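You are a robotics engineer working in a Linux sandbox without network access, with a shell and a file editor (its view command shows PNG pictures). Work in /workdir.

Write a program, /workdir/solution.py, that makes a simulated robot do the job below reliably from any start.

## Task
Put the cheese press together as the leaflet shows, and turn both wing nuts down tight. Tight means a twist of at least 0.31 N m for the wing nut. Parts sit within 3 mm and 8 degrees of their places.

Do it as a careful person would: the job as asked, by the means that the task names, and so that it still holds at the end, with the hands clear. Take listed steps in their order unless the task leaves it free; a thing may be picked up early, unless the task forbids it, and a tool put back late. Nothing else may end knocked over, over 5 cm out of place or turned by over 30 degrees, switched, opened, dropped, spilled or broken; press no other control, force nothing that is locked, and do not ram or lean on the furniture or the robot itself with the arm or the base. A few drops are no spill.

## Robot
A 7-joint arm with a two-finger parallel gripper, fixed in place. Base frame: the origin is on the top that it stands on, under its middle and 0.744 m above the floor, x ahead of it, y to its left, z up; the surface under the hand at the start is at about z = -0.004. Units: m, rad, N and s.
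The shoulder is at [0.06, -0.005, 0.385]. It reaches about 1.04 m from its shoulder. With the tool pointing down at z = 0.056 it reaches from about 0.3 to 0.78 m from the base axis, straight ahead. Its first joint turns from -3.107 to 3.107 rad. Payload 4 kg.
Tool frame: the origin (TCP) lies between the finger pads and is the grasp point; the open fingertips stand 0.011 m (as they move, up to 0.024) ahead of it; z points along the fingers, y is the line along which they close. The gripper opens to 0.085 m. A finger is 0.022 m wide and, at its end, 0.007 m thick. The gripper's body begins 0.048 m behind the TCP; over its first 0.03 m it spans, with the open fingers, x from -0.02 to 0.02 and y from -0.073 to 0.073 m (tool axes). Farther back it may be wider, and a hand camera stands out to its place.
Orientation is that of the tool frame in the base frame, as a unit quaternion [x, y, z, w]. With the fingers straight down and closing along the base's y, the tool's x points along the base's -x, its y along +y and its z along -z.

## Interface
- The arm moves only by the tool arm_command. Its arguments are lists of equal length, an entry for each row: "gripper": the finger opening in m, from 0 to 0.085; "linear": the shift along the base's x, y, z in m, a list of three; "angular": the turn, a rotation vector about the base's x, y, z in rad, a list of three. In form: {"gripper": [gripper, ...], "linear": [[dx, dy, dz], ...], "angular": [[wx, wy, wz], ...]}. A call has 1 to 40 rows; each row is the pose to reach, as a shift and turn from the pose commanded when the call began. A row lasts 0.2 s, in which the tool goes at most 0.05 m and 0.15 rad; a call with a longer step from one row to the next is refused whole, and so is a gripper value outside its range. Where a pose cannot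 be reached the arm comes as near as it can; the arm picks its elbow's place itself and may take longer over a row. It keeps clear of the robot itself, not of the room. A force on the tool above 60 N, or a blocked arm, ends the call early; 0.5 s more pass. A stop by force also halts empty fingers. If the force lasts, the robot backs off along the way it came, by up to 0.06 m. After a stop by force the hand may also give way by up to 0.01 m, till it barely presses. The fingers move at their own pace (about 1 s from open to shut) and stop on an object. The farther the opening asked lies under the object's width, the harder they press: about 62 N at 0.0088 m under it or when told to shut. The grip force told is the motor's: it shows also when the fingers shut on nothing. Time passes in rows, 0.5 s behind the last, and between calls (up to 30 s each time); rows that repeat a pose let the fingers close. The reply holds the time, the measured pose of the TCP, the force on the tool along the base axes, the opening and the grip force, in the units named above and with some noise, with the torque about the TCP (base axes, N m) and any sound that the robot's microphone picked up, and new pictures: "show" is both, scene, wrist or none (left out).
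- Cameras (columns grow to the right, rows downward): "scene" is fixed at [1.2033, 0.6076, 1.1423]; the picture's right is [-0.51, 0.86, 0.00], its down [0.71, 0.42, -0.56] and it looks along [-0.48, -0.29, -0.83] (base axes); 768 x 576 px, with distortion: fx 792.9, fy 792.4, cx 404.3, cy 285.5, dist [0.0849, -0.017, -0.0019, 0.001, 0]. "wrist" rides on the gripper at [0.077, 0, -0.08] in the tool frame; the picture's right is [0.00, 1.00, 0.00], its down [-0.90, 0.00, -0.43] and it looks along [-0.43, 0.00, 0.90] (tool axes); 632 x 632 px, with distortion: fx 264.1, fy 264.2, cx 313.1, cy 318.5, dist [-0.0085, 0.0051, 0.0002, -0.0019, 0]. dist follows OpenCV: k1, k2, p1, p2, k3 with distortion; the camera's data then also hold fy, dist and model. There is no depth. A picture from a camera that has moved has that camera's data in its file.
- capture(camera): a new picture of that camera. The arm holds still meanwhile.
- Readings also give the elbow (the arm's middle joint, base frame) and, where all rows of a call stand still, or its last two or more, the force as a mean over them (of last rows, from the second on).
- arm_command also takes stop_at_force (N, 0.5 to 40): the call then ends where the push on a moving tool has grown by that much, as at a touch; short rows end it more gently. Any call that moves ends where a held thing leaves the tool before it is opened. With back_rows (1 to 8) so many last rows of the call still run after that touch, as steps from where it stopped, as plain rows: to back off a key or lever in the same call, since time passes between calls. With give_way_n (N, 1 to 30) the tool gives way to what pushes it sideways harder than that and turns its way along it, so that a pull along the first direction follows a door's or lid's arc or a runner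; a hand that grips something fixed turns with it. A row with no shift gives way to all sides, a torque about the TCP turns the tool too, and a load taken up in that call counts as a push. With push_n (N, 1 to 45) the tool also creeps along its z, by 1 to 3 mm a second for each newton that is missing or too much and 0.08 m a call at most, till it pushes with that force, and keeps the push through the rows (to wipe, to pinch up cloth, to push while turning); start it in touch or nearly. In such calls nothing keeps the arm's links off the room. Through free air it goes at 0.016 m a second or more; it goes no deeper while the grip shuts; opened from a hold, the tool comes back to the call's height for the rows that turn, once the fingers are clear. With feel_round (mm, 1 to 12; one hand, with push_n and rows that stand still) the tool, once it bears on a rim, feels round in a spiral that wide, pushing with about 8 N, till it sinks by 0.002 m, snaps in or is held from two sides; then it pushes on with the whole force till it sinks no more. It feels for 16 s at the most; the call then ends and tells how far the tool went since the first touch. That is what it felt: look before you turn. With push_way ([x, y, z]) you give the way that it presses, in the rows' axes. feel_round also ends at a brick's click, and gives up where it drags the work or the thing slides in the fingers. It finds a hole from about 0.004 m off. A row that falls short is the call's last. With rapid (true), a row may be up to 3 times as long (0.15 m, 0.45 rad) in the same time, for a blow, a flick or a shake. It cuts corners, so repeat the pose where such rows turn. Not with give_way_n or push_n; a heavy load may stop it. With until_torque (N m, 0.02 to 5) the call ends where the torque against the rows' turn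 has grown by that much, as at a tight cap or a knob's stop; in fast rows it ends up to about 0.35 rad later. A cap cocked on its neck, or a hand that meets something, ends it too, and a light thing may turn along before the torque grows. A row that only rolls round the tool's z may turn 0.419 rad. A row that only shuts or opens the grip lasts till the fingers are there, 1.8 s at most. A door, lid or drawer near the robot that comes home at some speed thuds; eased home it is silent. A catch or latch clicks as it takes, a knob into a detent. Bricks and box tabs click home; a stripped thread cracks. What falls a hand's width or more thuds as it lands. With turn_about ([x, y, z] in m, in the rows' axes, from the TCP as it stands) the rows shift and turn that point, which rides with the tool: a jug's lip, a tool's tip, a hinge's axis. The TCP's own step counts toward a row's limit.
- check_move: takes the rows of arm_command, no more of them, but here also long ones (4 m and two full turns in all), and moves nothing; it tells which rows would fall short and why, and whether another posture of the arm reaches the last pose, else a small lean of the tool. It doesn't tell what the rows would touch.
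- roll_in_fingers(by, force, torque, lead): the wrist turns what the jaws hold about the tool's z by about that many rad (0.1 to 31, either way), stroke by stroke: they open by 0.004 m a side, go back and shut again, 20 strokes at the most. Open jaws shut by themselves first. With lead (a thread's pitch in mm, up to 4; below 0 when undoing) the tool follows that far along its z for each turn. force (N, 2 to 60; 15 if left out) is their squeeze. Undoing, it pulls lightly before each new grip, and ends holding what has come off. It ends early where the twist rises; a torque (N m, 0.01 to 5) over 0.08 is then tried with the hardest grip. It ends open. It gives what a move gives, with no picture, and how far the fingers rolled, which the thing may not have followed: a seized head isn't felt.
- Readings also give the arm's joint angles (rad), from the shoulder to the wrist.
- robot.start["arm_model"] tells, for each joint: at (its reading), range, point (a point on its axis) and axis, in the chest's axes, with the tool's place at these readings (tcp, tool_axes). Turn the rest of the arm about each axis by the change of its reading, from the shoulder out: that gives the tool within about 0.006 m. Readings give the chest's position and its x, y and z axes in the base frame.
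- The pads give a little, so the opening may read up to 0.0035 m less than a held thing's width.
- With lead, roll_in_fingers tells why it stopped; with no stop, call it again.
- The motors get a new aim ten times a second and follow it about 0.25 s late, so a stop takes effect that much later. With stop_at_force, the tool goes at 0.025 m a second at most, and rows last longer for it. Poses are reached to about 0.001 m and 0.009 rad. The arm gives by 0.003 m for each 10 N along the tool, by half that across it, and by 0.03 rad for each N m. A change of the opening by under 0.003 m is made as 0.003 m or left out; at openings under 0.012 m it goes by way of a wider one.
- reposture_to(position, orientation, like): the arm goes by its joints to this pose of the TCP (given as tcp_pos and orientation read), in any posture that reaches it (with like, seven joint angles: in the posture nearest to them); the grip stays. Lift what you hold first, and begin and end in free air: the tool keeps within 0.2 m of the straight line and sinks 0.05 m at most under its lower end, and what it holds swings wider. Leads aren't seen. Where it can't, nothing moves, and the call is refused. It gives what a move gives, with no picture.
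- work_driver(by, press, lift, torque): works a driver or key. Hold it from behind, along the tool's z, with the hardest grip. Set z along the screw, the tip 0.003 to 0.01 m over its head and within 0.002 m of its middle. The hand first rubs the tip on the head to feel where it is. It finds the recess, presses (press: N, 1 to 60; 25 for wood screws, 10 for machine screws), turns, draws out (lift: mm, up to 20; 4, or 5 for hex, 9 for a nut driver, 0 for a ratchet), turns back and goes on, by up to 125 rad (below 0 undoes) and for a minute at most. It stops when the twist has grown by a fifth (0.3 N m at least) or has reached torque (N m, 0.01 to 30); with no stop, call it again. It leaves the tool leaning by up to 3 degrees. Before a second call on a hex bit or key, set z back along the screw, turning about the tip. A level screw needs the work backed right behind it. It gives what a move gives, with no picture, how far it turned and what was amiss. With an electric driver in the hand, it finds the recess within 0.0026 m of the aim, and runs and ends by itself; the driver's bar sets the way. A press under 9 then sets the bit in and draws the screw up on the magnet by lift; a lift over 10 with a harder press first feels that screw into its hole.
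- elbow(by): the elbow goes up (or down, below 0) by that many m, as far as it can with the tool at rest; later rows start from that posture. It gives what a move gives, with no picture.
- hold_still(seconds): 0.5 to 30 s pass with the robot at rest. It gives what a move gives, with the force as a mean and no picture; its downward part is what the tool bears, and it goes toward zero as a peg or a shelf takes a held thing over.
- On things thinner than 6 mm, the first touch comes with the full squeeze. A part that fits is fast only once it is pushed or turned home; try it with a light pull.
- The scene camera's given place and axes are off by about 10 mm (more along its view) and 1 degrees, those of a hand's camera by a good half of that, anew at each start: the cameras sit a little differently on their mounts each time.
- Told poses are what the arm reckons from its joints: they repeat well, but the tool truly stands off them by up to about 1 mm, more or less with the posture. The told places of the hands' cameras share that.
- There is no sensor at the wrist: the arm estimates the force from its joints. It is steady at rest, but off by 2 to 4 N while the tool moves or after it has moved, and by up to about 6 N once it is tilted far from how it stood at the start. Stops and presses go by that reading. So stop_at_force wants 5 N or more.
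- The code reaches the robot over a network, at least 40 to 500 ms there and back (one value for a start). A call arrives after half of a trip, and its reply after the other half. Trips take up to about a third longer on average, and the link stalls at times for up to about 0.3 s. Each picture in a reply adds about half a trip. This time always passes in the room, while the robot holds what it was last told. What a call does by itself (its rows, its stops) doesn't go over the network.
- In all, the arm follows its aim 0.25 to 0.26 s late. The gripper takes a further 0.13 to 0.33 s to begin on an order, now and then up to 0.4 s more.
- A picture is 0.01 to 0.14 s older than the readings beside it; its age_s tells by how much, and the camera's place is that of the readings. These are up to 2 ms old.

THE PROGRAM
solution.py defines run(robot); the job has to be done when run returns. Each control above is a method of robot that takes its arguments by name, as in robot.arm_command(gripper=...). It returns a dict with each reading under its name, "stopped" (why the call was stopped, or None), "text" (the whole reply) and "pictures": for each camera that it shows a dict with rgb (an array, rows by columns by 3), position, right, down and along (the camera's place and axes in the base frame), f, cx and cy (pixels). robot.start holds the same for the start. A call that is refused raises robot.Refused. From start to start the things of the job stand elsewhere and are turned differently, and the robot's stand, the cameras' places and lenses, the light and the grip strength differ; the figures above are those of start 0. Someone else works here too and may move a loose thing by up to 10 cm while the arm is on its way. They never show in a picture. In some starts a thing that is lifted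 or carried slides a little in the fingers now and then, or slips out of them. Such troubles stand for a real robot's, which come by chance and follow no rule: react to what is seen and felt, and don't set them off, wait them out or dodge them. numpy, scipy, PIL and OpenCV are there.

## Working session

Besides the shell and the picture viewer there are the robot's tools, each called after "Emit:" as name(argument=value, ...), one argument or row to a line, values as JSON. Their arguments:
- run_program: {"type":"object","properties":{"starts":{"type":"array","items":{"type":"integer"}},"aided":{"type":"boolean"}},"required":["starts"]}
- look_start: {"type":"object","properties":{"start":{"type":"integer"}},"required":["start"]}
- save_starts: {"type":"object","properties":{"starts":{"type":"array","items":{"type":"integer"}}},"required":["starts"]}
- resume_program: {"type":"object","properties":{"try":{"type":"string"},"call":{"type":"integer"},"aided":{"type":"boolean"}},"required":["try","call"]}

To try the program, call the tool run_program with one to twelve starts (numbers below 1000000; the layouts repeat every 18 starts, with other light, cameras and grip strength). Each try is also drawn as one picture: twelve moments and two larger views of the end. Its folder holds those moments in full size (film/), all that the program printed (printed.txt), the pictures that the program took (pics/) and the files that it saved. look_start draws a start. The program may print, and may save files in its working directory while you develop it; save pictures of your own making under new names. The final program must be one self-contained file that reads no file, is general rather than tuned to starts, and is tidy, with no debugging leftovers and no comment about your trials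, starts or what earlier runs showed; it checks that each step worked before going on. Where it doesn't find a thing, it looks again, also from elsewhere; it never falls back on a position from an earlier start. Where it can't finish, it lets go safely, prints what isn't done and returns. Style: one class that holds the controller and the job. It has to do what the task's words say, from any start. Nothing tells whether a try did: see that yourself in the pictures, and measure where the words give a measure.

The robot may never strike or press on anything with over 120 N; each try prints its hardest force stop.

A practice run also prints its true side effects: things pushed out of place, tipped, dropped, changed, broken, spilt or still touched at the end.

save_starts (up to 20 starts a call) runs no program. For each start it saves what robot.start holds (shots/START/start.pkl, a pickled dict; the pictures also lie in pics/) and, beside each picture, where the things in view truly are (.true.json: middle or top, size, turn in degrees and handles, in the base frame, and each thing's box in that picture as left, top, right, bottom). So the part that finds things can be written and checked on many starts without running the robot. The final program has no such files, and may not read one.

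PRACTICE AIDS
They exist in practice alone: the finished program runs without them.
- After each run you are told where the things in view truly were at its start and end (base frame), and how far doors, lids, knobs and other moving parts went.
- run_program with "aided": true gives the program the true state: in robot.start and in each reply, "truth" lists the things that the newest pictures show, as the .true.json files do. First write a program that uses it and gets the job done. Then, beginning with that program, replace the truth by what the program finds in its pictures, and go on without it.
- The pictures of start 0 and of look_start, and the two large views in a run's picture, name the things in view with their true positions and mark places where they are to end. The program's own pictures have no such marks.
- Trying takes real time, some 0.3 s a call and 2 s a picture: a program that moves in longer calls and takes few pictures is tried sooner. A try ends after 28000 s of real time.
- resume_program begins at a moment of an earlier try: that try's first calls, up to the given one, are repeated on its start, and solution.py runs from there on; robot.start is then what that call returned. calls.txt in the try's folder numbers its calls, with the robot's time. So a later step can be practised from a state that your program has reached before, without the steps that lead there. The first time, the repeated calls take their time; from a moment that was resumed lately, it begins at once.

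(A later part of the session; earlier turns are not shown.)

```bash
cd /workdir && cat src/20_shapes.py src/47_grips.py; cat devtail.py
```

```text
# ---------------------------------------------------------------------------------------------
# The parts' shapes, in mm at unit scale, with the origin in the middle of the underside.
# A shape is a table of edge samples: point, tangent, the normals of the two faces that meet
# there, and a radius, which is not zero where the edge is the outline of a round side.
# ---------------------------------------------------------------------------------------------

ROD_SPAN = 89.8
ROD_TOP = 200.4
ROD_RADIUS = 4.5
PLATE = (237.0, 142.0, 33.0)
PAN_FLOOR = 3.8
WING = [(9.3, 2.8), (20.7, 8.8), (22.0, 17.0), (20.6, 21.8), (14.0, 22.7), (12.3, 21.0), (8.2, 12.0)]


def edge_rows(points, tangents, face_a, face_b, radius=0.0):
    n = len(points)
    columns = [np.broadcast_to(c, (n, 3)) for c in (points, tangents, face_a, face_b)]
    return np.column_stack(columns + [np.broadcast_to(radius, n)])


def ring(radius, z, seen='above', x=0.0):
    """A level circle; seen names the faces that meet in it."""
    angles = np.linspace(0, 2 * np.pi, int(np.clip(radius * 2.4, 20, 72)), endpoint=False)
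    out = np.column_stack([np.cos(angles), np.sin(angles), 0 * angles])
    faces = {'above': (Z, out), 'below': (-Z, out), 'top': (Z, Z), 'bottom': (-Z, -Z),
             'outside': (out, out), 'behind': (-out, -out)}[seen]
    return edge_rows(out * radius + [x, 0, z], np.cross(Z, out), *faces)


def flank(radius_low, z_low, radius_high, z_high, x=0.0, spacing=3.0):
    """The two outlines of a round side."""
    t = np.linspace(0.08, 0.92, max(3, int((z_high - z_low) / spacing)))
    points = np.outer(z_low + t * (z_high - z_low), Z) + x * X
    radius = radius_low + t * (radius_high - radius_low)
    return np.vstack([edge_rows(points, Z, Z, Z, sign * radius) for sign in (1, -1)])


def segment(a, b, face_a, face_b, spacing):
    a, b = np.array(a, float), np.array(b, float)
    n = max(1, round(norm(b - a) / spacing))
    return edge_rows(a + np.outer((np.arange(n) + 0.5) / n, b - a), unit(b - a), face_a, face_b)


def slab(length, width, height, corner, spacing):
    rows = []
    for out, along, reach, half in ((X, Y, length, width), (Y, X, width, length)):
        for side in (out, -out):
            a, b = (side * reach / 2 + along * k * (half / 2 - corner) for k in (-1, 1))
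            step = min(spacing, half / 9)
            rows += [segment(a + Z * height, b + Z * height, Z, side, step),
                     segment(a, b, -Z, side, 2 * step)]
    return np.vstack(rows)


def wings():
    rows = []
    for side, face in itertools.product((1, -1), (Y, -Y)):
        corners = [np.array([side * x, 0, z]) + 1.7 * face for x, z in WING]
        for a, b in zip(corners, corners[1:]):
            rim = unit(np.cross(Y, b - a)) * side
            rows.append(segment(a, b, face, rim, 2.2))
    return np.vstack(rows)


def rods():
    return np.vstack([part for x in (-ROD_SPAN, ROD_SPAN) for part in (
        ring(ROD_RADIUS - 0.45, ROD_TOP, x=x),
        flank(ROD_RADIUS, ROD_TOP - 20, ROD_RADIUS, ROD_TOP - 1, x, 2.0),
        flank(ROD_RADIUS, 45, ROD_RADIUS, ROD_TOP - 20, x, 9.0))])


def holes(height):
    return [ring(5.4, height, x=x) for x in (-ROD_SPAN, ROD_SPAN)]


def kind(edges, radius, height, length=0.0, seat=0.0, entry=ROD_TOP, ledge=None, rests=(0, 90)):
    """radius: half the width; length: for long parts; seat: its underside's height in the press;
    entry: the height from which it is guided there; ledge: the lowest at which it can be caught;
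    rests: the tilts at which it may lie about."""
    return Record(edges=np.vstack(edges), radius=radius, height=height, length=length, seat=seat,
                  entry=entry, ledge=ledge or entry, rests=np.radians(rests))


KINDS = {
    'stand': kind([slab(*PLATE, 8, 8), ring(61.5, PLATE[2]), rods()], PLATE[1] / 2, PLATE[2], PLATE[0]),
    'pan': kind([ring(60.5, 19.0), ring(58.2, 19.0), ring(50.3, 8.8), ring(60.5, 0.5, 'outside')],
                60.5, 19.3, seat=29.5, entry=33.0, rests=(0,)),
    'mould': kind([ring(47.3, 68.4), ring(45.0, 68.4), ring(47.3, 1.0, 'outside'),
                   flank(47.3, 2, 47.3, 66, spacing=5)], 47.3, 68.4, seat=33.3, entry=38.3),
    'follower': kind([ring(43.6, 7.8), ring(43.6, 0.2, 'bottom'), ring(12.0, 50.3), ring(14.2, 47.3, 'outside'),
                      flank(14.2, 10, 14.2, 47)], 43.6, 50.3, seat=37.3, entry=101.7, rests=(0, 126.5)),
    'pusher': kind([ring(21.8, 75.3), ring(6.3, 84.5), ring(21.8, 1.0, 'outside'),
                    flank(21.8, 2, 21.8, 74, spacing=4)], 21.8, 84.5, seat=45.5, entry=87.6),
    'pressure bar': kind([slab(218, 32.3, 17.3, 4, 6), ring(8.3, 17.4), *holes(17.4)],
                         16.15, 17.3, 218, seat=120.8, ledge=129),
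    'top bar': kind([slab(210, 24.6, 9.4, 4, 6), *holes(9.4)], 12.3, 9.4, 210, seat=176.3),
    'spring': kind([ring(8.7, 35.0, 'behind'), ring(8.7, 3.2, 'outside'), flank(8.6, 2, 8.6, 36, spacing=1.2)],
                   8.8, 38.2, seat=138.1),
    'nut': kind([ring(8.0, 12.0), ring(4.8, 12.0, 'top'), flank(9.4, 0, 8.0, 12), wings(),
                 ring(9.4, 0.2, 'below'), ring(4.8, 0.2, 'bottom')],
                9.5, 22.7, 44, seat=194.2, rests=(0, 96.7, 119)),
    'collar': kind([ring(11.3, 8.3), ring(5.3, 8.3), ring(11.2, 0.3, 'below'), ring(5.3, 0.3, 'bottom')],
                   11.3, 8.5, seat=185.7),
}


def make_part(name, p, axes, scale):
    return Record(name=name, p=np.array(p, float), R=np.array(axes, float), scale=scale, score=0.0, askew=False)


def posed(part, p, axes=None):
    return make_part(part.name, p, part.R if axes is None else axes, part.scale)


def outline(part):
    """Points on the part's edges, from its origin in its own axes (m)."""
    edges = KINDS[part.name].edges
    return edges[edges[:, 12] == 0, :3] * part.scale * MM


def points_of(part):
    return part.p + outline(part) @ part.R.T


def bottom_of(part):
    return part.p[2] if is_upright(part) else points_of(part)[:, 2].min()


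def resting(name, tilt, floor, scale):
    """A part at x = y = 0 that rests on the floor, tilted about its x."""
    part = make_part(name, Z * floor, rot(X * tilt), scale)
    if tilt:
        part.p[2] -= (outline(part) @ part.R[2]).min()
    return part


def middle_of(part):
    return part.p + part.R[:, 2] * KINDS[part.name].height * part.scale * MM / 2


def is_upright(part):
    return tilt_of(part.R) < 0.5


def is_bar(part):
    return part.name.endswith('bar')


def has_heading(part):
    """Whether a turn about the vertical shows."""
    return KINDS[part.name].length > 0 or not is_upright(part)


# ---------------------------------------------------------------------------------------------
# Ways to hold a part.  A hold is the tool's pose in the part's axes, with the fingers' openings.
# ---------------------------------------------------------------------------------------------

def grip(width, touch, tips=0.0, out=0.0, play=0.007, squeeze=0.01, access=180):
    """In mm at unit scale: the width held, the height of the touch, that of the fingertips (0: down
    to what the part lies on) and, for a pinched wall, its distance from the axis.  In m: the open
    fingers' play on each side and how far under the width they are told to shut.  In degrees:
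    how far off the part's axis the fingers can get at it."""
    return Record(width=width, touch=touch, tips=tips, out=out, play=play, squeeze=squeeze, access=access)


GRIPS = {
    'pan': grip(2.3, 15, 10.5, out=59.35),
    'mould': grip(2.3, 58, 46, out=46.15, access=50),
    'follower': grip(28.4, 41, 30, access=100),
    'pusher': grip(43.6, 62, 50),
    'pressure bar': grip(32.3, 10),
    'top bar': grip(24.6, 6),
    'spring': grip(17.4, 25, 16, squeeze=0.006),
    'nut': grip(44, 17, 5, play=0.005),
    'collar': grip(22.6, 5.5),
}
WIDE_OPEN = 0.085
RIGHTING_LEAN = np.radians(40)      # how far the hand can lean to its camera's side near the table


def tool_pose(p, axes, hold):
    """The tool's pose, or poses, for a part at p and axes that is held in this way."""
    return p + axes @ hold.p, axes @ hold.R


def part_pose(p, axes, hold):
    """The held part's position and axes for a pose of the tool."""
    part_axes = axes @ hold.R.T
    return p - part_axes @ hold.p, part_axes


def taken_at(hold, part, p, axes):
    """The same grip, with the tool at p and axes."""
    return Record(**{**vars(hold), 'p': (p - part.p) @ part.R, 'R': part.R.T @ axes})


def make_hold(part, spec, floor, touch, axes):
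    """The hold in which the pads, with these tool axes, cover the point of touch as well as may be."""
    k = part.scale * MM
    width, low = spec.width * k, not (spec.tips and is_upright(part))
    spare = 0.0005 if not is_upright(part) or abs(axes[2, 1]) > 0.01 else 0.0015
    lowest = floor + spare if low else part.p[2] + spec.tips * k
    height = touch[2] - lowest - (width / 2 + 0.007) * abs(axes[2, 1])
    margin = min(0.011, 0.5 * max(height, 0.002) / max(abs(axes[2, 0]), 1e-6))
    depth = min((height - margin * abs(axes[2, 0])) / -axes[2, 2], 0.014)
    p = touch + axes[:, 2] * (depth - fingertip(width)) + axes[:, 0] * np.sign(axes[2, 0]) * (0.011 - margin)
    hold = Record(width=width, open=min(width + 2 * spec.play, WIDE_OPEN), shut=max(width - spec.squeeze, 0.0),
                  above_floor=spare if low and depth < 0.014 else None)
    return taken_at(hold, part, p, axes)


def turning_holds(scale):
    """Two holds for a nut on its rod.  A light one on the wing tips, which slips off at the nut's stop,
    and one on the hub, in which the fingers' edges push the wings round."""
    wings, hub = GRIPS['nut'].width * scale * MM, 17.7 * scale * MM
    return [Record(width=width, open=wings + 0.01, shut=width - squeeze,
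                   p=Z * (0.005 + fingertip(width)), R=pointing_down(yaw))
            for width, squeeze, yaw in ((wings, 0.005, np.pi / 2), (hub, 0.01, -0.45))]


def either_way(*values):
    return [0] + [sign * value for value in values for sign in (1, -1)]


def righting_tilt(hold):
    """The tilt that is left when a part in this hold is set down as upright as the hand allows."""
    lean = np.arctan2(hold.R[1, 2], -hold.R[2, 2])
    return np.clip(lean, -RIGHTING_LEAN, RIGHTING_LEAN) - lean


def holds(part, floor):
    """All ways to take the part.  A direct one serves to fit it or, if it lies on its side, to stand
    it up; the others only serve to bring it to a better place."""
    spec, k = GRIPS[part.name], part.scale * MM
    bar, nut, upright = is_bar(part), part.name == 'nut', is_upright(part)
    if part.askew:
        return [Record(**{**vars(hold), 'direct': False, 'above_floor': None})
                for hold in holds(posed(part, part.p, np.eye(3)), part.p[2])]
    if bar and not upright:
        return []
    yaws = np.arange(0, 2 * np.pi, np.pi / 12)
    if has_heading(part):
        yaws = bearing(part.R[:, 0]) + np.array([0, np.pi]) + (0 if bar else np.pi / 2)
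    leans = either_way(8, 16, 24, 32, 40, 48) if upright else either_way(15, 30, 50, 58, 65)
    skews = either_way(4, 9, 14) if has_heading(part) and upright else [0]
    shifts = either_way(40, 75) if bar else {spec.out, -spec.out}
    found = []
    for yaw, lean, skew, shift in itertools.product(yaws, np.radians(leans), np.radians(skews), shifts):
        down = pointing_down(yaw)
        touch = part.p + k * (part.R[:, 2] * spec.touch + down[:, 0 if bar else 1] * shift)
        hold = make_hold(part, spec, floor, touch, down @ rot(Y * lean) @ rot(X * skew))
        hold.direct = not (skew or bar and shift or nut and upright and lean)
        hold.cost = 2 * abs(lean) + 6 * abs(skew) + 0.008 * abs(shift) * bar
        if not upright:
            left = abs(righting_tilt(hold))
            hold.direct &= left < (0.55 if part.name in ('nut', 'follower', 'collar') else 0.05)
            hold.cost = 3 * left if hold.direct else hold.cost
        hold.cost += 0 if hold.direct else 2.5
        if np.degrees(tilt_of(-hold.R)) <= spec.access:
            found.append(hold)
    return found + ([] if upright or part.name not in ('mould', 'spring', 'collar') else holds_by_the_ends(part, floor))


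def holds_by_the_ends(part, floor):
    """Further ways to move a round part that lies on its side."""
    shape, found = KINDS[part.name], []
    touch = middle_of(part) + Z * max(shape.radius * part.scale * MM - 0.009, 0)
    for yaw, lean in itertools.product((0, np.pi), np.radians(either_way(15, 30))):
        axes = pointing_down(bearing(part.R[:, 0]) + yaw) @ rot(Y * lean)
        found.append(make_hold(part, grip(shape.height, 0, squeeze=0.006), floor, touch, axes))
        found[-1].direct, found[-1].cost = False, 4 + 2 * abs(lean)
    return found


def hooks(part, floor, back, aside):
    """Tool poses and an opening with which the fingers' edges stand just behind the part, on the side
    of back; aside is how far off its middle, as a share of its breadth."""
    points, across = points_of(part), np.cross(Z, back)
    breadth, top = np.ptp(points @ across), points[:, 2].max()
    opening = 0.0 if aside else min(0.5 * breadth, 0.06)
    lane = (points @ across).min() + (0.5 + aside) * breadth
    ahead = points[np.abs(points @ across - lane) < opening / 2 + 0.009]
    z = np.clip(top - 0.007, floor + 0.0025, top if is_bar(part) else floor + (0.003 if part.name == 'nut' else 0.01))
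    edge = back * (ahead @ back).max() + across * lane + Z * z
    poses = []
    for lean, flip in itertools.product(np.radians((0, 15, 30, 40, 48, 55)), (0, np.pi)):
        leaning = rot(-across * lean)
        axes = leaning @ pointing_down(bearing(back) + flip)
        poses.append((edge + back * ((top - z) * np.tan(lean) + 0.006) + leaning @ back * 0.011, axes))
    tips, axes = map(np.array, zip(*poses))
    return tips - axes[..., 2] * fingertip(opening), axes, opening


# ===== development only =====
import pickle, time, sys, os, traceback, functools
np.set_printoptions(precision=4, suppress=True, linewidth=200)
NAMES={'cheese press stand':'stand','whey pan':'pan','cheese mould':'mould','follower disc':'follower','pusher block':'pusher','pressure bar':'pressure bar','top bar':'top bar','coil spring':'spring','thrust collar':'collar','wing nut':'nut','cheese press leaflet':'leaflet'}
STD=['stopped','text','time','tcp_pos','orientation','contact_force','mean force','torque','width','grip_force','joint angles','elbow',"joints allow a turn about the tool's z of",'chest position','chest axes','truth','pictures','taken']
class Spy:
    def __init__(s, robot):
        s._r=robot; s.start=robot.start; s.Refused=robot.Refused; s.n=0; s.truth=robot.start.get('truth',[]); s.calls=open('dev_calls.txt','w'); s.views=[]; s.t=0
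    def __getattr__(s, name):
        f=getattr(s._r, name)
        def g(**k):
            s.n+=1; dropped=False
            if name=='arm_command' and DROP.get('at') and JOB[0].held:
                row=max(0,int((DROP['at']-s.t)/0.2))
                if row<len(k['gripper']):
                    k={a:(b[:row+1]+[b[row]]*2)[:40] for a,b in k.items() if a in ('gripper','linear','angular')}
                    k['gripper'][max(row-1,0):]=[min(0.085,JOB[0].width+0.012)]*len(k['gripper'][max(row-1,0):]); DROP['at']=None; dropped=True
            try: r=f(**k)
            except s.Refused as e:
                say('REFUSED', name, e); raise
            if dropped: r['stopped']='dev drop'
            if r.get('pictures'): s.truth=r.get('truth',[])
            extra={a:b for a,b in r.items() if a not in STD and not a.startswith(('stopped in','hardest press','stops so far'))}
            opt={a:b for a,b in k.items() if a not in ('gripper','linear','angular')}
            s.t=r.get('time',s.t)
            if 'tcp_pos' in r:
                print(s.n,name,len(k.get('gripper',[])),opt,'t',r['time'],r['tcp_pos'],'F',r.get('mean force',r['contact_force']),'T',r['torque'],'w',r['width'],r['grip_force'],'q',np.round(r['joint angles'],2),(r['stopped'] or '')[:70],extra or '',file=s.calls,flush=True)
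            if extra and name=='arm_command' and (list(extra)!=['heard'] or True) and not opt.get('push_n'): say('   !',str(extra)[:250])
            if r['stopped'] and 'as much as was asked' not in r['stopped'] and not opt.get('until_torque'): say('   ! STOP',r['stopped'][:200])
            return r
        return g
SPY=None; STATES={}; DROP={'p':0}; JOB=[]; RNG=np.random.default_rng()
def arm_drop(s,r,*a): DROP['at']=SPY.t+RNG.uniform(0.5,8) if RNG.random()<DROP['p'] else None
LOG=open('log.txt','w')
def say(*a): print('[%d]'%SPY.n,*a,file=LOG,flush=True)
def desc(p): return '%s %s yaw %.0f tilt %.0f sc %.2f'%(p.name,np.round(middle_of(p)*1000,1),np.degrees(bearing(p.R[:,0])),np.degrees(tilt_of(p.R)),p.score)
def vs_truth(p):
    T=[o for o in SPY.truth if NAMES.get(o['name'])==p.name]
    if not T: return ''
    o=min(T,key=lambda o:norm(middle_of(p)-o['centre'])); return '(err %s yaw %d tilt %s)'%(np.round((middle_of(p)-o['centre'])*1000,1),o['yaw'],o['tilt'])
def hook(name, before=None, after=None):
    f=getattr(CheesePress,name)
    @functools.wraps(f)
    def g(self,*a,**k):
        if before: before(self,*a,**k)
        r=f(self,*a,**k)
        if after: after(self,r,*a,**k)
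        return r
    setattr(CheesePress,name,g)
def state(s): return {k:v for k,v in vars(s).items() if k not in ('robot','reply','grip_view','stand_views')}
def checkpoint(s,*a,**k):
    STATES[SPY.n]=pickle.dumps(state(s))
def keep(s,v):
    who=[f.name for f in traceback.extract_stack() if f.name not in ('g','keep')][-1]
    cv2.imwrite('v%04d.png'%SPY.n,v.rgb[:,:,::-1]); checkpoint(s)
    SPY.views.append(dict(n=SPY.n,who=who,K=v.K,told=v.told,tool=v.tool,opening=v.opening,mount=s.mount,truth=SPY.truth,held=s.held,hold=s.hold,stand=s.stand,loose=list(s.loose),fitted=list(s.fitted)))
def hold_desc(h,part):
    a=part.R@h.R; return 'direct %s lean %.0f skew %.0f yaw %.0f p %s'%(h.direct,np.degrees(np.arcsin(a[2,0])),np.degrees(np.arcsin(a[2,1])),np.degrees(bearing(a[:,0])),np.round(h.p*1000,1))
hook('look',after=keep)
hook('get_bearings',after=lambda s,r:say('mount',np.round(s.mount*1000,1),'table %.4f scale %.3f'%(s.table,s.stand.scale),desc(s.stand),'leaflet',len(s.scenery)>2,'scores',[(p.name[:3],round(p.score,2)) for p in s.loose]))
hook('find',after=lambda s,r,*a:say('found',desc(r[0]),vs_truth(r[0])))
hook('survey',after=lambda s,r:say('SURVEY',[(p.name[:3],round(p.score,2)) for p in s.loose]))
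hook('pick_up',before=lambda s,part,hold,v:say('  pick',hold_desc(hold,part)),after=lambda s,r,part,hold,v:say('  held w %.1f (%.1f) hold %s q %s'%(s.width*1000,hold.width*1000,np.round(s.hold.p*1000,1),np.round(s.joints,2))))
hook('pick_up',after=arm_drop)
hook('let_go',before=lambda s:DROP.update(at=None))
hook('set_down',before=lambda s,spot:say('  set down',desc(spot)))
hook('best_drag',after=lambda s,r,part:say('  drag',np.round(r[0],3),'lean %.0f'%np.degrees(tilt_of(-r[1])),r[2],np.round(r[3],3)))
hook('aim',after=lambda s,r,*a:say('  aim',np.round(r[0]*1000,1),'stand',np.round(s.stand.p[:2]*1000,1),'%.2f deg sc %.2f'%(np.degrees(bearing(s.stand.R[:,0])),s.stand.score),'q',np.round(s.joints,2)))
hook('lower',after=lambda s,r,p,*a:say('  lowered: off',np.round((s.p-p)*1000,1)))
hook('find_middle',after=lambda s,r,p,a:say('  middle at z %.1f'%(s.p[2]*1000),np.round((r[0]-p)[:2]*1000,2),np.round(rotvec(r[1]@a.T)[2]*1000)))
LAST=[None]; _likeliest=likeliest
def likeliest(parts): LAST[0]=_likeliest(parts); return LAST[0]
hook('is_seated',after=lambda s,r,n,side,*a:say('  seated',r,'sc %.2f'%LAST[0].score,np.round((LAST[0].p-s.seat_of(n,side).p)*1000,1),vs_truth(s.seat_of(n,side))))
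hook('straddle',after=lambda s,r,nut,h:say('  straddle',desc(nut.part),vs_truth(nut.part)))
hook('stroke',after=lambda s,r,nut,h,a:(r or h.width<0.03) and say('  stroke',r,'depth %.2f'%(nut.depth*1000),'w',s.width,'q',np.round(s.joints,2)))
hook('tighten',after=lambda s,r,nut:say('  twist %.2f'%nut.twist))
hook('tighten_nuts',before=checkpoint)
hook('recover',before=lambda s:(say('RECOVER t',SPY.t),checkpoint(s)))
hook('fit_part',before=lambda s,*a:(say('=====',a,'t',SPY.t),checkpoint(s)))
import builtins
def print(*a,**k):
    builtins.print(*a,**k)
    if 'file' not in k: say('>>>',*a)
RESUME=None
exec(open('/workdir/devopts.py').read())
def run(robot):
    global SPY
    SPY=Spy(robot); job=CheesePress(SPY); t=time.time(); JOB.append(job)
    if RESUME:
        vars(job).update(pickle.loads(pickle.load(open('/workdir/runs/%s/states.pkl'%RESUME[0],'rb'))[RESUME[1]])); SPY.n=RESUME[1]
        job.note(robot.start,job.goal); [vars(p).setdefault("askew",False) for p in job.loose]
    try: main(job)
    except KeyboardInterrupt: checkpoint(job); say('halted')
    finally:
        pickle.dump(SPY.views,open('views.pkl','wb')); pickle.dump(STATES,open('states.pkl','wb')); say('end t',SPY.t,'real %.0f'%(time.time()-t))
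```

```bash
cd /workdir && cat tw.sh; cat s33.py s34.py; grep -n "top bar" -A12 runs/035_start40/log.txt | sed -n 1,30p; tail -60 runs/035_start40/log.txt
```

```text
tw () { awk -v a=$2 -v b=$3 '$1>=a && $1<=b' runs/$1/dev_calls.txt | python3 -c "
import sys,re
for l in sys.stdin:
    m=re.match(r'(\d+) (\w+) (\d+) .*? t ([\d.]+) \[(.*?)\] F \[(.*?)\] T \[(.*?)\] w ([\d.]+) ([\d.]+) q \[(.*?)\](.*)',l)
    print(m[1],m[3],'z',m[5].split(',')[2],'F',m[6],'Tz',m[7].split(',')[2],'w',m[8],'q7',m[10].split()[6],m[11].strip()[:20])
"; }
import pickle,sys
from dev import NAMES
W=pickle.load(open(f'runs/{sys.argv[1]}/views.pkl','rb'))
print([o for o in W[-1]['truth'] if 'nut' in o['name']][0])
for w in W:
    if w['who'] in('straddle',) or w['who']=='insert' and len(w['fitted'])>8:
        print(w['n'],' '.join('%s %s y%d t%d |'%(NAMES[o['name']][:3],[round(c*1000) for c in o['centre']],o['yaw'],o['tilt']) for o in sorted(w['truth'],key=lambda o:(o['name'],o['centre'][0])) if NAMES[o['name']] in('nut','collar','top bar','pressure bar','stand')))
import pickle,sys,numpy as np
from dev import NAMES
W=pickle.load(open(f'runs/{sys.argv[1]}/views.pkl','rb'))
order=['stand','pan','mould','follower','pusher','pressure bar','spring','top bar','collar','nut']
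last=None
for w in W:
    if w['who'] in('straddle','insert','main'):
        st=[o for o in w['truth'] if NAMES[o['name']]=='stand'][0]; c=np.array(st['centre'])
        T=[o for o in w['truth'] if NAMES[o['name']] in order and np.linalg.norm((o['centre']-c)[:2])<0.1]
        s=' '.join('%s %d..%d%s|'%(NAMES[o['name']][:3],*[round(z*1000) for z in o['foot_top_z']],' t%d'%o['tilt'] if o['tilt'] else '') for o in sorted(T,key=lambda o:(order.index(NAMES[o['name']]),o['centre'][0])))
        if s!=last: print(w['n'],s)
        last=s
69:[268] ===== ('top bar', 0) t 549.8
70:[274] found top bar [718.9 274.9   2.5] yaw 55 tilt 0 sc 0.74 (err [-0.1 -0.1  0.5] yaw 55 tilt 0)
71-[274]   pick direct True lean 8 skew 0 yaw 55 p [-2.9 -0.  26.6]
72-[282]   held w 25.4 (25.1) hold [-3.  -0.  26.3] q [ 0.29  1.29 -0.21  0.81  0.14  0.94  0.56]
73-[284]   aim [309.7 206.9 204.2] stand [312.  208.7] 38.71 deg sc 0.61 q [ 0.52  0.18 -0.2   2.24  0.07  0.59 -0.09]
74-[288]   aim [309.6 206.9 204.2] stand [311.9 208.7] 38.71 deg sc 0.62 q [ 0.53  0.23 -0.19  2.27  0.1   0.5  -0.12]
75-[290]   lowered: off [ 0.   0.4 -1. ]
76-[293]   seated True sc 0.64 [-1.   0.5  0. ] (err [-0.  -0.2  1.7] yaw 38 tilt 1)
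77-[293] ===== ('collar', 1) t 599.9
78-[299] found collar [424.6 500.    2. ] yaw 22 tilt 0 sc 0.72 (err [-0.4 -0.   1. ] yaw 151 tilt 0)
79-[299]   pick direct True lean 0 skew 0 yaw 60 p [ 0.   0.  25.5]
80-[307]   held w 23.0 (23.1) hold [-0.1 -0.  25.2] q [ 0.84  1.16 -0.21  1.15  0.26  0.86 -0.05]
81-[309]   aim [383.8 266.5 212.7] stand [312.3 209. ] 38.78 deg sc 0.59 q [ 0.5   0.45 -0.26  1.82  0.15  0.89 -0.03]
82-[312]   aim [383.9 266.7 212.7] stand [312.4 209.2] 38.78 deg sc 0.57 q [ 0.51  0.49 -0.25  1.85  0.17  0.83 -0.04]
[314]   lowered: off [ 0.3  0.  -2.2]
[317]   seated True sc 0.60 [-0.7 -0.7 -3. ] (err [0.2 0.9 2.9] yaw 138 tilt 1)
[317] ===== ('collar', -1) t 642.6
[324] found collar [519.  551.9   2. ] yaw 0 tilt 0 sc 0.75 (err [-0.  -0.1  1. ] yaw -117 tilt 0)
[324]   pick direct True lean -8 skew 0 yaw -75 p [ 0.8 -2.9 26.8]
[333]   held w 22.6 (23.1) hold [ 0.8 -2.9 26.1] q [ 0.86  1.32  0.13  0.7  -0.28  1.06 -2.  ]
[335]   aim [243.4 153.9 213.6] stand [312.6 209.4] 38.74 deg sc 0.57 q [ 0.38  0.2  -0.36  2.23  0.08  0.87 -0.12]
[338]   aim [243.4 153.8 213.6] stand [312.6 209.4] 38.76 deg sc 0.58 q [ 0.39  0.24 -0.35  2.27  0.11  0.78 -0.14]
[340]   lowered: off [ 0.1  0.4 -0.1]
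[343]   seated True sc 0.60 [-1.5 -1.1 -3. ] (err [-0.1 -0.3  0.9] yaw -3 tilt 1)
[343] ===== ('nut', 1) t 695.4
[350] found nut [563.3 391.6   9.3] yaw 39 tilt 0 sc 0.58 (err [-0.7  0.6  1.3] yaw -141 tilt 0)
[350]   pick direct True lean 0 skew 0 yaw -51 p [ 0.   0.  26.8]
[358]   held w 44.9 (45.0) hold [-0.  -0.3 26.7] q [ 0.71  1.18  0.11  1.05 -0.11  0.92 -1.49]
[362]   aim [383.7 266.4 222.9] stand [312.4 209. ] 38.72 deg sc 0.63 q [ 0.02  0.68 -1.04  1.8   0.66  1.07  1.99]
[366]   aim [383.7 266.3 222.9] stand [312.3 208.9] 38.72 deg sc 0.65 q [ 0.04  0.7  -1.01  1.83  0.69  1.02  1.96]
[374]   seated True sc 0.61 [0.3 0.2 3.7] (err [-0.  -0.5 -2.2] yaw -141 tilt 0)
[374] ===== ('nut', -1) t 765.8
[381] found nut [623.  285.5   9.3] yaw 39 tilt 0 sc 0.60 (err [0.  0.5 1.3] yaw 39 tilt 0)
[381]   pick direct True lean 0 skew 0 yaw -51 p [ 0.   0.  26.8]
[389]   held w 44.9 (45.0) hold [-0.   0.1 27.1] q [ 0.53  1.16  0.15  1.09 -0.18  0.9  -1.26]
[392]   aim [240.8 151.6 223.3] stand [312.4 209. ] 38.71 deg sc 0.59 q [-0.32  0.19 -1.13  2.33  0.26  0.74  2.3 ]
[395]   aim [240.9 151.7 223.3] stand [312.4 209.2] 38.73 deg sc 0.59 q [-0.19  0.26 -1.04  2.37  0.38  0.66  2.16]
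[403]   seated True sc 0.61 [ 0.5 -0.8  4.2] (err [-0.4  0.8 -2.2] yaw 41 tilt 0)
[406]   straddle nut [240.8 151.2 211.4] yaw 41 tilt 0 sc 0.61 (err [-0.2  0.2  1.4] yaw 41 tilt 0)
[429]   stroke True depth 5.81 w 0.0449 q [-0.19  0.37 -1.09  2.39  0.56  0.65  0.66]
[435]   straddle nut [383.6 267.  211.4] yaw 39 tilt 0 sc 0.64 (err [-0.4 -0.   1.4] yaw -141 tilt 0)
[470]   stroke True depth 8.65 w 0.0449 q [ 0.66  0.5  -0.04  1.87  0.04  0.77 -1.22]
[474]   straddle nut [383.5 266.8 203.4] yaw 67 tilt 0 sc 0.59 (err [-0.5 -0.2 -0.6] yaw 68 tilt 0)
[480]   stroke True depth 8.69 w 0.0179 q [ 0.46  0.52 -0.32  1.86  0.23  0.8  -0.34]
[498]   twist 0.58
[503]   straddle nut [241.4 150.6 204.6] yaw 42 tilt 0 sc 0.63 (err [ 0.4 -1.4 -2.4] yaw -138 tilt 0)
[506]   stroke True depth 5.82 w 0.0449 q [ 0.09  0.25 -0.7   2.41  0.3   0.56  1.22]
[510]   straddle nut [241.3 151.2 206.2] yaw 42 tilt 0 sc 0.56 (err [ 0.3 -0.8 -0.8] yaw -137 tilt 0)
[516]   stroke True depth 5.85 w 0.0179 q [ 0.49  0.18 -0.24  2.41  0.09  0.56 -0.61]
[554]   straddle nut [241.8 151.9 208. ] yaw 31 tilt 0 sc 0.52 (err [ 0.8 -0.1  1. ] yaw -149 tilt 0)
[560]   stroke True depth 5.87 w 0.0179 q [ 0.52  0.17 -0.19  2.4   0.06  0.57 -0.78]
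[598]   straddle nut [241.  151.7 207.5] yaw 18 tilt 0 sc 0.52 (err [ 0.  -0.3  0.5] yaw -161 tilt 0)
[604]   stroke True depth 5.89 w 0.0179 q [ 0.57  0.17 -0.15  2.41  0.05  0.57 -0.98]
[658]   straddle nut [240.8 151.7 206.8] yaw 9 tilt 0 sc 0.58 (err [-0.2 -0.3 -0.2] yaw -171 tilt 0)
[664]   stroke True depth 5.92 w 0.0179 q [-0.    0.26 -0.83  2.39  0.35  0.61  1.66]
[742]   straddle nut [240.1 152.7 207.6] yaw -1 tilt 0 sc 0.58 (err [-0.9  0.7  0.6] yaw 180 tilt 1)
[748]   stroke True depth 5.93 w 0.0175 q [ 0.03  0.24 -0.79  2.4   0.32  0.6   1.54]
[806]   twist 0.46
[811]   straddle nut [385.8 267.7 207.3] yaw 25 tilt 0 sc 0.58 (err [0.8 0.7 2.3] yaw -155 tilt 0)
[817]   stroke False depth 8.88 w 0.0175 q [ 0.75  0.49  0.1   1.86 -0.06  0.8  -1.43]
[821]   straddle nut [384.7 267.2 203.7] yaw 159 tilt 0 sc 0.63 (err [-0.3  0.2 -0.3] yaw 160 tilt 0)
[824]   stroke True depth 9.28 w 0.0449 q [ 0.71  0.5   0.04  1.88 -0.02  0.76 -1.15]
[828]   straddle nut [383.8 267.  203.1] yaw 66 tilt 0 sc 0.58 (err [-1.2  0.  -0.9] yaw 66 tilt 0)
[834]   stroke True depth 9.31 w 0.0183 q [ 0.51  0.51 -0.25  1.87  0.17  0.77 -0.28]
[852]   twist 0.61
[857]   straddle nut [238.8 153.4 209.9] yaw 174 tilt 0 sc 0.56 (err [-2.2  1.4  2.9] yaw 173 tilt 1)
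[863]   stroke True depth 5.94 w 0.0175 q [ 0.05  0.23 -0.74  2.39  0.27  0.6   1.53]
[908]   straddle nut [239.2 153.8 208.7] yaw 169 tilt 0 sc 0.56 (err [-1.8  0.8  1.7] yaw 170 tilt 1)
[914]   stroke True depth 5.94 w 0.0175 q [ 0.08  0.23 -0.72  2.39  0.27  0.6   1.47]
[996]   straddle nut [239.6 154.2 208.2] yaw 164 tilt 0 sc 0.55 (err [-1.4  1.2  1.2] yaw 164 tilt 1)
[1002]   stroke True depth 5.96 w 0.0175 q [ 0.12  0.22 -0.68  2.39  0.26  0.6   1.33]
[1057]   twist 0.56
[1058] >>> The press is put together, and both wing nuts are tight.
[1058] end t 1714.3 real 3023
```

```bash
cd /workdir && python3 s34.py 035_start40 | tail -50; python3 s33.py 035_start40 | tail -40
```

```text
88 sta -3..202| pan 27..46|
115 sta -3..202| pan 27..46| mou 31..100|
141 sta -3..202| pan 27..46| mou 31..100| fol 35..86|
165 sta -3..202| pan 27..46| mou 31..100| fol 34..86| pus 43..129|
221 sta -3..202| pan 27..46| mou 31..100| fol 34..86| pus 43..129| pre 120..137|
244 sta -3..202| pan 27..46| mou 31..100| fol 34..86| pus 43..129| pre 119..137| spr 137..176|
268 sta -3..202| pan 27..46| mou 31..100| fol 34..86| pus 43..129| pre 120..137| spr 137..176| spr 137..176|
293 sta -3..202| pan 27..46| mou 31..100| fol 34..86| pus 43..129| pre 119..138 t1| spr 138..177 t1| spr 136..175 t1| top 175..187 t1|
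317 sta -3..202| pan 27..46| mou 31..100| fol 34..86| pus 43..129| pre 119..138 t1| spr 138..177 t1| spr 136..175 t1| top 175..187 t1| col 185..194 t1|
343 sta -3..202| pan 27..46| mou 31..100| fol 34..86| pus 43..129| pre 119..138 t1| spr 138..177 t1| spr 136..175 t1| top 175..187 t1| col 186..195 t1| col 185..194 t1|
374 sta -3..202| pan 27..46| mou 31..100| fol 34..86| pus 43..129| pre 119..138 t1| spr 138..177 t1| spr 136..175 t1| top 175..187 t1| col 186..195 t1| col 185..194 t1| nut 199..222|
403 sta -3..202| pan 27..46| mou 31..100| fol 34..86| pus 43..129| pre 119..138 t1| spr 138..177 t1| spr 136..175 t1| top 175..187 t1| col 186..195 t1| col 185..194 t1| nut 199..222| nut 199..222|
433 sta -3..202| pan 27..46| mou 31..100| fol 34..86| pus 43..129| pre 120..137| spr 137..176| spr 137..176| top 177..187| col 186..195| col 186..195| nut 195..218| nut 199..222|
472 sta -3..202| pan 27..46| mou 30..100| fol 34..86| pus 42..129 t1| pre 117..138 t1| spr 138..177 t1| spr 135..174 t1| top 174..187 t1| col 186..195 t1| col 183..192 t1| nut 195..219| nut 192..216|
508 sta -3..202| pan 27..46| mou 30..100| fol 34..86| pus 42..129 t1| pre 117..138 t1| spr 138..177 t1| spr 135..174 t1| top 174..187 t1| col 186..195 t1| col 183..193 t1| nut 195..219| nut 192..216|
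552 sta -3..202| pan 27..46| mou 30..100| fol 34..86| pus 43..129| pre 118..138 t1| spr 138..177 t1| spr 136..174 t1| top 174..187 t1| col 186..195 t1| col 184..193 t1| nut 195..219| nut 193..216|
596 sta -3..202| pan 27..46| mou 30..100| fol 34..86| pus 43..129| pre 118..138 t1| spr 138..177 t1| spr 136..175 t1| top 174..187 t1| col 186..195 t1| col 184..193 t1| nut 195..219| nut 193..216|
740 sta -3..202| pan 27..46| mou 30..100| fol 34..86| pus 43..129| pre 118..138 t1| spr 138..177 t1| spr 136..175 t1| top 174..187 t1| col 186..195 t1| col 184..193 t1| nut 195..219 t1| nut 193..216|
819 sta -3..202| pan 27..46| mou 30..100| fol 34..86| pus 43..129| pre 118..138 t1| spr 138..177 t1| spr 135..174 t1| top 174..187 t1| col 186..195 t1| col 184..193 t1| nut 195..219 t1| nut 193..216|
826 sta -3..202| pan 27..46| mou 30..100| fol 34..85| pus 42..129 t1| pre 117..138 t1| spr 138..177 t1| spr 135..174 t1| top 174..187 t1| col 186..195 t1| col 183..192 t1| nut 195..219 t1| nut 192..216|
855 sta -3..202| pan 27..46| mou 30..100| fol 34..86| pus 42..129 t1| pre 117..138 t1| spr 138..177 t1| spr 135..174 t1| top 174..187 t1| col 186..195 t1| col 183..192 t1| nut 195..219 t1| nut 192..216|
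{'name': 'wing nut', 'centre': [0.241, 0.153, 0.207], 'size': [0.045, 0.019, 0.023], 'yaw': 164.0, 'tilt': 1, 'foot_top_z': [0.195, 0.219]}
343 sta [313, 209, 99] y-141 t0 | pre [312, 209, 129] y-141 t1 | col [241, 152, 191] y-3 t1 | col [384, 266, 189] y138 t1 | top [312, 209, 181] y38 t1 | nut [564, 391, 8] y-141 t0 | nut [623, 285, 8] y39 t0 |
374 sta [313, 209, 99] y-141 t0 | pre [312, 209, 129] y-141 t1 | col [241, 152, 191] y-3 t1 | col [384, 266, 189] y138 t1 | top [312, 209, 181] y38 t1 | nut [384, 267, 210] y-141 t0 | nut [623, 285, 8] y39 t0 |
403 sta [312, 209, 99] y-141 t0 | pre [312, 209, 129] y-141 t1 | col [241, 152, 191] y-3 t1 | col [384, 266, 189] y138 t1 | top [312, 209, 181] y38 t1 | nut [241, 151, 210] y41 t0 | nut [384, 267, 210] y-141 t0 |
404 sta [312, 209, 99] y-141 t0 | pre [312, 209, 129] y-141 t1 | col [241, 152, 191] y-3 t1 | col [384, 266, 189] y138 t1 | top [312, 209, 181] y38 t1 | nut [241, 151, 210] y41 t0 | nut [384, 267, 210] y-141 t0 |
433 sta [312, 209, 99] y-141 t0 | pre [312, 209, 128] y-141 t0 | col [240, 152, 191] y-3 t0 | col [384, 266, 191] y137 t0 | top [312, 209, 182] y38 t0 | nut [241, 151, 207] y-151 t0 | nut [384, 267, 210] y-141 t0 |
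472 sta [312, 209, 99] y-141 t0 | pre [312, 209, 128] y-141 t1 | col [240, 152, 191] y-3 t1 | col [384, 267, 188] y138 t1 | top [312, 209, 180] y39 t1 | nut [241, 152, 207] y-145 t0 | nut [384, 267, 204] y68 t0 |
501 sta [312, 209, 99] y-141 t0 | pre [312, 209, 128] y-141 t1 | col [240, 152, 191] y-3 t1 | col [384, 267, 188] y138 t1 | top [312, 209, 180] y39 t1 | nut [241, 152, 207] y-138 t0 | nut [384, 267, 204] y72 t0 |
508 sta [312, 209, 99] y-141 t0 | pre [312, 209, 128] y-141 t1 | col [240, 152, 191] y-3 t1 | col [384, 267, 188] y138 t1 | top [312, 209, 180] y39 t1 | nut [241, 152, 207] y-137 t0 | nut [384, 267, 204] y79 t0 |
552 sta [313, 209, 99] y-141 t0 | pre [312, 209, 128] y-142 t1 | col [241, 152, 191] y-3 t1 | col [384, 266, 188] y138 t1 | top [312, 209, 180] y38 t1 | nut [241, 152, 207] y-149 t0 | nut [384, 267, 204] y175 t0 |
596 sta [313, 209, 99] y-141 t0 | pre [312, 209, 128] y-142 t1 | col [240, 152, 191] y-3 t1 | col [384, 266, 188] y138 t1 | top [312, 209, 180] y38 t1 | nut [241, 152, 207] y-161 t0 | nut [384, 267, 205] y-155 t0 |
656 sta [313, 209, 99] y-141 t0 | pre [312, 209, 128] y-142 t1 | col [240, 152, 191] y-3 t1 | col [384, 266, 189] y138 t1 | top [312, 209, 180] y38 t1 | nut [241, 152, 207] y-171 t0 | nut [385, 267, 205] y-155 t0 |
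740 sta [313, 209, 99] y-141 t0 | pre [312, 209, 128] y-142 t1 | col [240, 153, 191] y-3 t1 | col [385, 266, 189] y138 t1 | top [312, 209, 180] y38 t1 | nut [241, 152, 207] y180 t1 | nut [385, 267, 205] y-155 t0 |
809 sta [313, 209, 99] y-142 t0 | pre [312, 209, 128] y-142 t1 | col [240, 153, 191] y-3 t1 | col [385, 266, 189] y137 t1 | top [312, 209, 180] y38 t1 | nut [241, 152, 207] y173 t1 | nut [385, 267, 205] y-155 t0 |
819 sta [313, 210, 99] y-142 t0 | pre [312, 209, 128] y-142 t1 | col [240, 153, 191] y-3 t1 | col [385, 266, 188] y138 t1 | top [312, 209, 180] y38 t1 | nut [241, 152, 207] y173 t1 | nut [385, 267, 204] y160 t0 |
826 sta [313, 210, 99] y-142 t0 | pre [312, 209, 128] y-141 t1 | col [241, 153, 191] y-3 t1 | col [384, 267, 188] y138 t1 | top [312, 210, 180] y38 t1 | nut [241, 152, 207] y173 t1 | nut [385, 267, 204] y66 t0 |
855 sta [313, 210, 99] y-142 t0 | pre [312, 209, 128] y-141 t1 | col [241, 153, 191] y-3 t1 | col [384, 267, 188] y138 t1 | top [312, 210, 180] y38 t1 | nut [241, 152, 207] y173 t1 | nut [385, 267, 204] y64 t0 |
906 sta [313, 210, 99] y-142 t0 | pre [312, 209, 128] y-142 t1 | col [240, 153, 191] y-3 t1 | col [384, 267, 188] y138 t1 | top [312, 210, 180] y38 t1 | nut [241, 153, 207] y170 t1 | nut [385, 267, 204] y64 t0 |
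994 sta [313, 210, 99] y-142 t0 | pre [312, 209, 128] y-142 t1 | col [240, 154, 191] y-3 t1 | col [385, 267, 188] y138 t1 | top [312, 210, 180] y38 t1 | nut [241, 153, 207] y164 t1 | nut [385, 267, 204] y64 t0 |
```

```bash
cd /workdir && python3 s34.py 035_start38 | tail -12; python3 s34.py 035_start52 | tail -22; grep -n "stroke\|twist" runs/035_start38/log.txt runs/035_start52/log.txt
```

```text
165 sta -3..193| pan 26..44| mou 29..96| fol 33..82| pus 41..124|
190 sta -3..193| pan 26..44| mou 29..96| fol 33..82| pus 41..124| pre 114..131|
213 sta -3..193| pan 26..44| mou 29..96| fol 33..82| pus 41..124| pre 114..131| spr 131..168|
236 sta -3..193| pan 26..44| mou 29..96| fol 33..82| pus 41..124| pre 114..131| spr 131..168| spr 131..168|
265 sta -3..193| pan 26..44| mou 29..96| fol 33..82| pus 41..123| pre 114..131| spr 131..168| spr 131..168| top 168..177|
291 sta -3..193| pan 26..44| mou 29..96| fol 33..82| pus 41..123| pre 114..131| spr 131..168| spr 131..168| top 168..177| col 177..185|
315 sta -3..193| pan 26..44| mou 29..96| fol 33..82| pus 41..123| pre 114..131| spr 131..168| spr 131..168| top 168..177| col 177..185| col 177..185|
394 sta -3..193| pan 26..44| mou 29..96| fol 33..82| pus 41..123| pre 114..131| spr 131..168| spr 131..168| top 168..177| col 177..185| col 177..185| nut 190..212|
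422 sta -3..193| pan 26..44| mou 29..96| fol 33..82| pus 41..123| pre 114..131| spr 131..168| spr 131..168| top 168..177| col 177..185| col 177..185| nut 190..212| nut 190..212|
458 sta -3..193| pan 26..44| mou 29..96| fol 33..82| pus 41..124| pre 114..132| spr 130..167| spr 131..169| top 167..178| col 177..185| col 178..186| nut 185..207| nut 190..212|
493 sta -3..193| pan 25..44| mou 29..95| fol 32..81| pus 41..123| pre 113..131| spr 130..168| spr 130..167| top 167..177| col 177..185| col 176..185| nut 185..207| nut 185..207|
530 sta -3..193| pan 25..44| mou 28..95| fol 32..81| pus 40..123| pre 113..130| spr 130..167| spr 130..167| top 167..176| col 176..184| col 176..185| nut 184..207| nut 185..207|
86 sta -9..188| pan 20..39|
109 sta -9..188| pan 20..39| mou 24..91|
133 sta -9..188| pan 20..39| mou 24..91| fol 27..77|
157 sta -9..188| pan 20..39| mou 24..91| fol 27..77| pus 36..118|
217 sta -9..188| pan 20..39| mou 24..91| fol 27..77| pus 36..118| pre 109..126|
242 sta -9..188| pan 20..39| mou 24..91| fol 27..77| pus 36..118| pre 109..126| spr 126..163|
266 sta -9..188| pan 20..39| mou 24..91| fol 27..77| pus 36..118| pre 109..126| spr 126..163| spr 126..163|
292 sta -9..188| pan 20..39| mou 24..90| fol 27..77| pus 36..118| pre 109..126| spr 126..163| spr 126..163| top 163..172|
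316 sta -9..188| pan 20..39| mou 24..90| fol 27..77| pus 36..118| pre 109..126| spr 126..163| spr 126..163| top 163..172| col 172..180|
341 sta -9..188| pan 20..39| mou 24..90| fol 27..77| pus 36..118| pre 109..126| spr 126..163| spr 126..163| top 163..172| col 172..180| col 172..180|
369 sta -9..188| pan 20..39| mou 24..90| fol 27..77| pus 36..118| pre 109..126| spr 126..163| spr 126..163| top 163..172| col 172..180| col 172..180| nut 185..207|
440 sta -9..188| pan 20..39| mou 24..90| fol 27..77| pus 36..118| pre 109..126| spr 126..163| spr 126..163| top 163..172| col 172..180| col 172..180| nut 185..207| nut 185..207|
474 sta -9..188| pan 20..39| mou 24..91| fol 27..77| pus 36..118| pre 108..127 t1| spr 125..162 t1| spr 127..164 t1| top 162..173 t1| col 171..180| col 173..182 t1| nut 180..202| nut 185..207|
497 sta -9..188| pan 20..39| mou 24..91| fol 27..77| pus 36..118| pre 108..127 t1| spr 125..162 t1| spr 127..164 t1| top 162..173 t1| col 171..180| col 173..181| nut 180..202| nut 181..204|
637 sta -9..188| pan 20..39| mou 24..91| fol 27..77| pus 36..118| pre 108..127 t1| spr 125..162 t1| spr 127..164 t1| top 162..173 t1| col 171..180| col 173..181 t1| nut 180..202| nut 181..204|
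709 sta -9..188| pan 20..39| mou 24..91| fol 27..77| pus 36..118| pre 108..127 t1| spr 125..162 t1| spr 127..164 t1| top 162..173 t1| col 171..180 t1| col 173..181 t1| nut 180..202| nut 181..204|
864 sta -9..188| pan 20..39| mou 24..91| fol 27..77| pus 36..118| pre 108..127 t1| spr 125..162 t1| spr 127..164 t1| top 162..173 t1| col 171..180 t1| col 173..181 t1| nut 180..202| nut 181..204 t1|
875 sta -9..188| pan 20..39| mou 23..90| fol 27..76| pus 35..118| pre 107..127 t1| spr 124..162 t1| spr 127..164 t1| top 161..173 t1| col 171..179 t1| col 173..181 t1| nut 179..201| nut 181..204 t1|
runs/035_start38/log.txt:112:[491]   stroke True depth 7.81 w 0.0428 q [ 0.66  0.47  0.27  1.97 -0.18  0.72 -0.73]
runs/035_start38/log.txt:114:[501]   stroke True depth 7.83 w 0.0173 q [ 0.42  0.47 -0.05  1.96  0.03  0.72  0.18]
runs/035_start38/log.txt:115:[520]   twist 0.48
runs/035_start38/log.txt:117:[528]   stroke True depth 7.88 w 0.0428 q [ 0.56  0.23  0.48  2.42 -0.21  0.53 -0.9 ]
runs/035_start38/log.txt:119:[538]   stroke True depth 7.90 w 0.0173 q [ 0.34  0.21  0.21  2.42 -0.09  0.52  0.03]
runs/035_start38/log.txt:120:[562]   twist 0.61
runs/035_start38/log.txt:122:[574]   stroke True depth 7.84 w 0.0165 q [ 0.47  0.46  0.02  1.95 -0.01  0.73  0.25]
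runs/035_start38/log.txt:123:[592]   twist 0.58
runs/035_start52/log.txt:115:[495]   stroke True depth 5.51 w 0.0428 q [ 1.12  0.59  0.47  1.82 -0.35  0.82 -0.3 ]
runs/035_start52/log.txt:117:[505]   stroke True depth 5.59 w 0.0176 q [ 0.97  0.56  0.24  1.8  -0.18  0.79  0.34]
runs/035_start52/log.txt:119:[549]   stroke True depth 5.60 w 0.0172 q [ 0.99  0.56  0.28  1.8  -0.21  0.8   0.19]
runs/035_start52/log.txt:121:[593]   stroke True depth 5.62 w 0.0172 q [ 1.    0.56  0.29  1.8  -0.22  0.8   0.12]
runs/035_start52/log.txt:123:[645]   stroke True depth 5.63 w 0.0172 q [ 1.03  0.57  0.33  1.8  -0.24  0.81 -0.03]
runs/035_start52/log.txt:125:[717]   stroke True depth 5.65 w 0.0172 q [ 1.06  0.57  0.37  1.81 -0.27  0.81 -0.18]
runs/035_start52/log.txt:127:[770]   stroke True depth 5.66 w 0.0172 q [ 1.05  0.57  0.37  1.81 -0.28  0.81 -0.21]
runs/035_start52/log.txt:128:[861]   twist 0.48
runs/035_start52/log.txt:130:[873]   stroke True depth 8.06 w 0.0384 q [ 0.84  0.29  0.02  2.36 -0.01  0.5   1.27]
runs/035_start52/log.txt:132:[883]   stroke True depth 8.09 w 0.0172 q [ 1.16  0.28  0.39  2.35 -0.21  0.54  0.1 ]
runs/035_start52/log.txt:134:[914]   stroke True depth 8.11 w 0.0172 q [ 1.15  0.28  0.39  2.35 -0.21  0.54  0.09]
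runs/035_start52/log.txt:135:[937]   twist 0.63
runs/035_start52/log.txt:137:[948]   stroke True depth 5.68 w 0.0176 q [ 1.11  0.59  0.46  1.81 -0.35  0.82 -0.28]
runs/035_start52/log.txt:138:[1026]   twist 0.45
```

```bash
cd /workdir && ls runs/035_start40/ | grep -v "^v0\|^v1"; cat runs/035_start40/printed.txt; . ./tw.sh; tw 035_start40 283 293; tw 035_start40 406 433
```

```text
calls.txt
dev_calls.txt
film
film.png
log.txt
pics
printed.txt
solution.py
states.pkl
views.pkl
The press is put together, and both wing nuts are tight.
283 21 z  0.2586 F -1.74, -0.95, -2.27 Tz  0.09 w 0.0254 q7 -0.09 
285 1 z  0.258 F -0.6, -0.5, -2.2 Tz  0.05 w 0.0254 q7 -0.09 
286 1 z  0.2588 F -1.1, -0.1, -2.9 Tz  0.0 w 0.0254 q7 -0.09 
287 5 z  0.2373 F -2.0, 1.3, -1.7 Tz  -0.09 w 0.0254 q7 -0.12 
289 1 z  0.2374 F -1.3, 1.4, -1.7 Tz  -0.05 w 0.0254 q7 -0.12 
290 15 z  0.2032 F -2.3, 1.5, 3.3 Tz  0.03 w 0.0254 q7 -0.17 
291 2 z  0.2032 F -2.03, 1.47, -0.53 Tz  0.01 w 0.0394 q7 -0.17 
292 3 z  0.263 F -0.9, 1.5, -1.0 Tz  -0.16 w 0.0394 q7 -0.09 
406 8 z  0.2264 F -0.5, 2.4, -0.7 Tz  0.09 w 0.0554 q7 1.54 
407 1 z  0.2266 F -0.45, 2.34, -0.72 Tz  0.09 w 0.0554 q7 1.54 
408 2 z  0.2267 F -0.39, 2.32, -0.59 Tz  0.09 w 0.0449 q7 1.54 
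409 40 z  0.226 F -1.7, 0.5, 7.4 Tz  0.08 w 0.0449 q7 -1.38 
410 2 z  0.226 F -0.09, 2.21, -2.07 Tz  0.05 w 0.055 q7 -1.39 
411 15 z  0.2254 F -2.8, 0.6, -2.5 Tz  -0.01 w 0.055 q7 1.1 
412 2 z  0.2256 F -3.14, 0.53, -1.57 Tz  0.0 w 0.0449 q7 1.1 
413 40 z  0.2248 F -2.7, -0.9, 8.6 Tz  0.09 w 0.0449 q7 -1.63 
414 2 z  0.2248 F -1.48, 0.46, -0.41 Tz  0.07 w 0.055 q7 -1.63 
415 15 z  0.2249 F -0.4, 1.1, 0.3 Tz  -0.01 w 0.055 q7 0.94 
416 2 z  0.2251 F -0.25, 1.01, 0.72 Tz  0.02 w 0.0449 q7 0.94 
417 40 z  0.2243 F -1.9, -1.2, 9.1 Tz  0.0 w 0.0449 q7 -1.68 
418 2 z  0.2243 F -1.18, 0.8, -0.02 Tz  -0.03 w 0.055 q7 -1.68 
419 15 z  0.2241 F -1.5, 1.2, -1.6 Tz  0.05 w 0.055 q7 0.86 
420 2 z  0.2241 F -1.95, 0.92, -1.1 Tz  0.02 w 0.0449 q7 0.86 
421 40 z  0.2236 F -4.0, 0.3, 7.6 Tz  0.12 w 0.0449 q7 -1.69 
422 2 z  0.2235 F -2.73, 2.07, -1.82 Tz  0.09 w 0.055 q7 -1.69 
423 15 z  0.2237 F -3.2, -1.3, -1.8 Tz  0.0 w 0.055 q7 0.92 
424 2 z  0.2237 F -3.93, -1.8, -1.92 Tz  0.06 w 0.0449 q7 0.92 
425 40 z  0.2228 F -3.5, -1.5, 7.1 Tz  0.2 w 0.0449 q7 -1.69 
426 2 z  0.2227 F -2.3, 0.44, -1.94 Tz  0.07 w 0.055 q7 -1.69 
427 15 z  0.2224 F -2.8, -0.2, 0.4 Tz  0.02 w 0.055 q7 0.86 
428 2 z  0.2225 F -3.79, -0.08, 0.62 Tz  0.08 w 0.0449 q7 0.86 
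429 40 z  0.2215 F -3.6, 0.2, -0.6 Tz  -0.2 w 0.0449 q7 0.66 stopped in row 5: th
430 2 z  0.2215 F -3.04, 0.74, -2.11 Tz  -0.01 w 0.0558 q7 0.67 
431 2 z  0.2622 F -1.1, 1.3, -3.6 Tz  0.0 w 0.0558 q7 0.87 
432 10 z  0.2668 F 0.01, -0.05, -1.99 Tz  -0.02 w 0.0558 q7 0.97 
```

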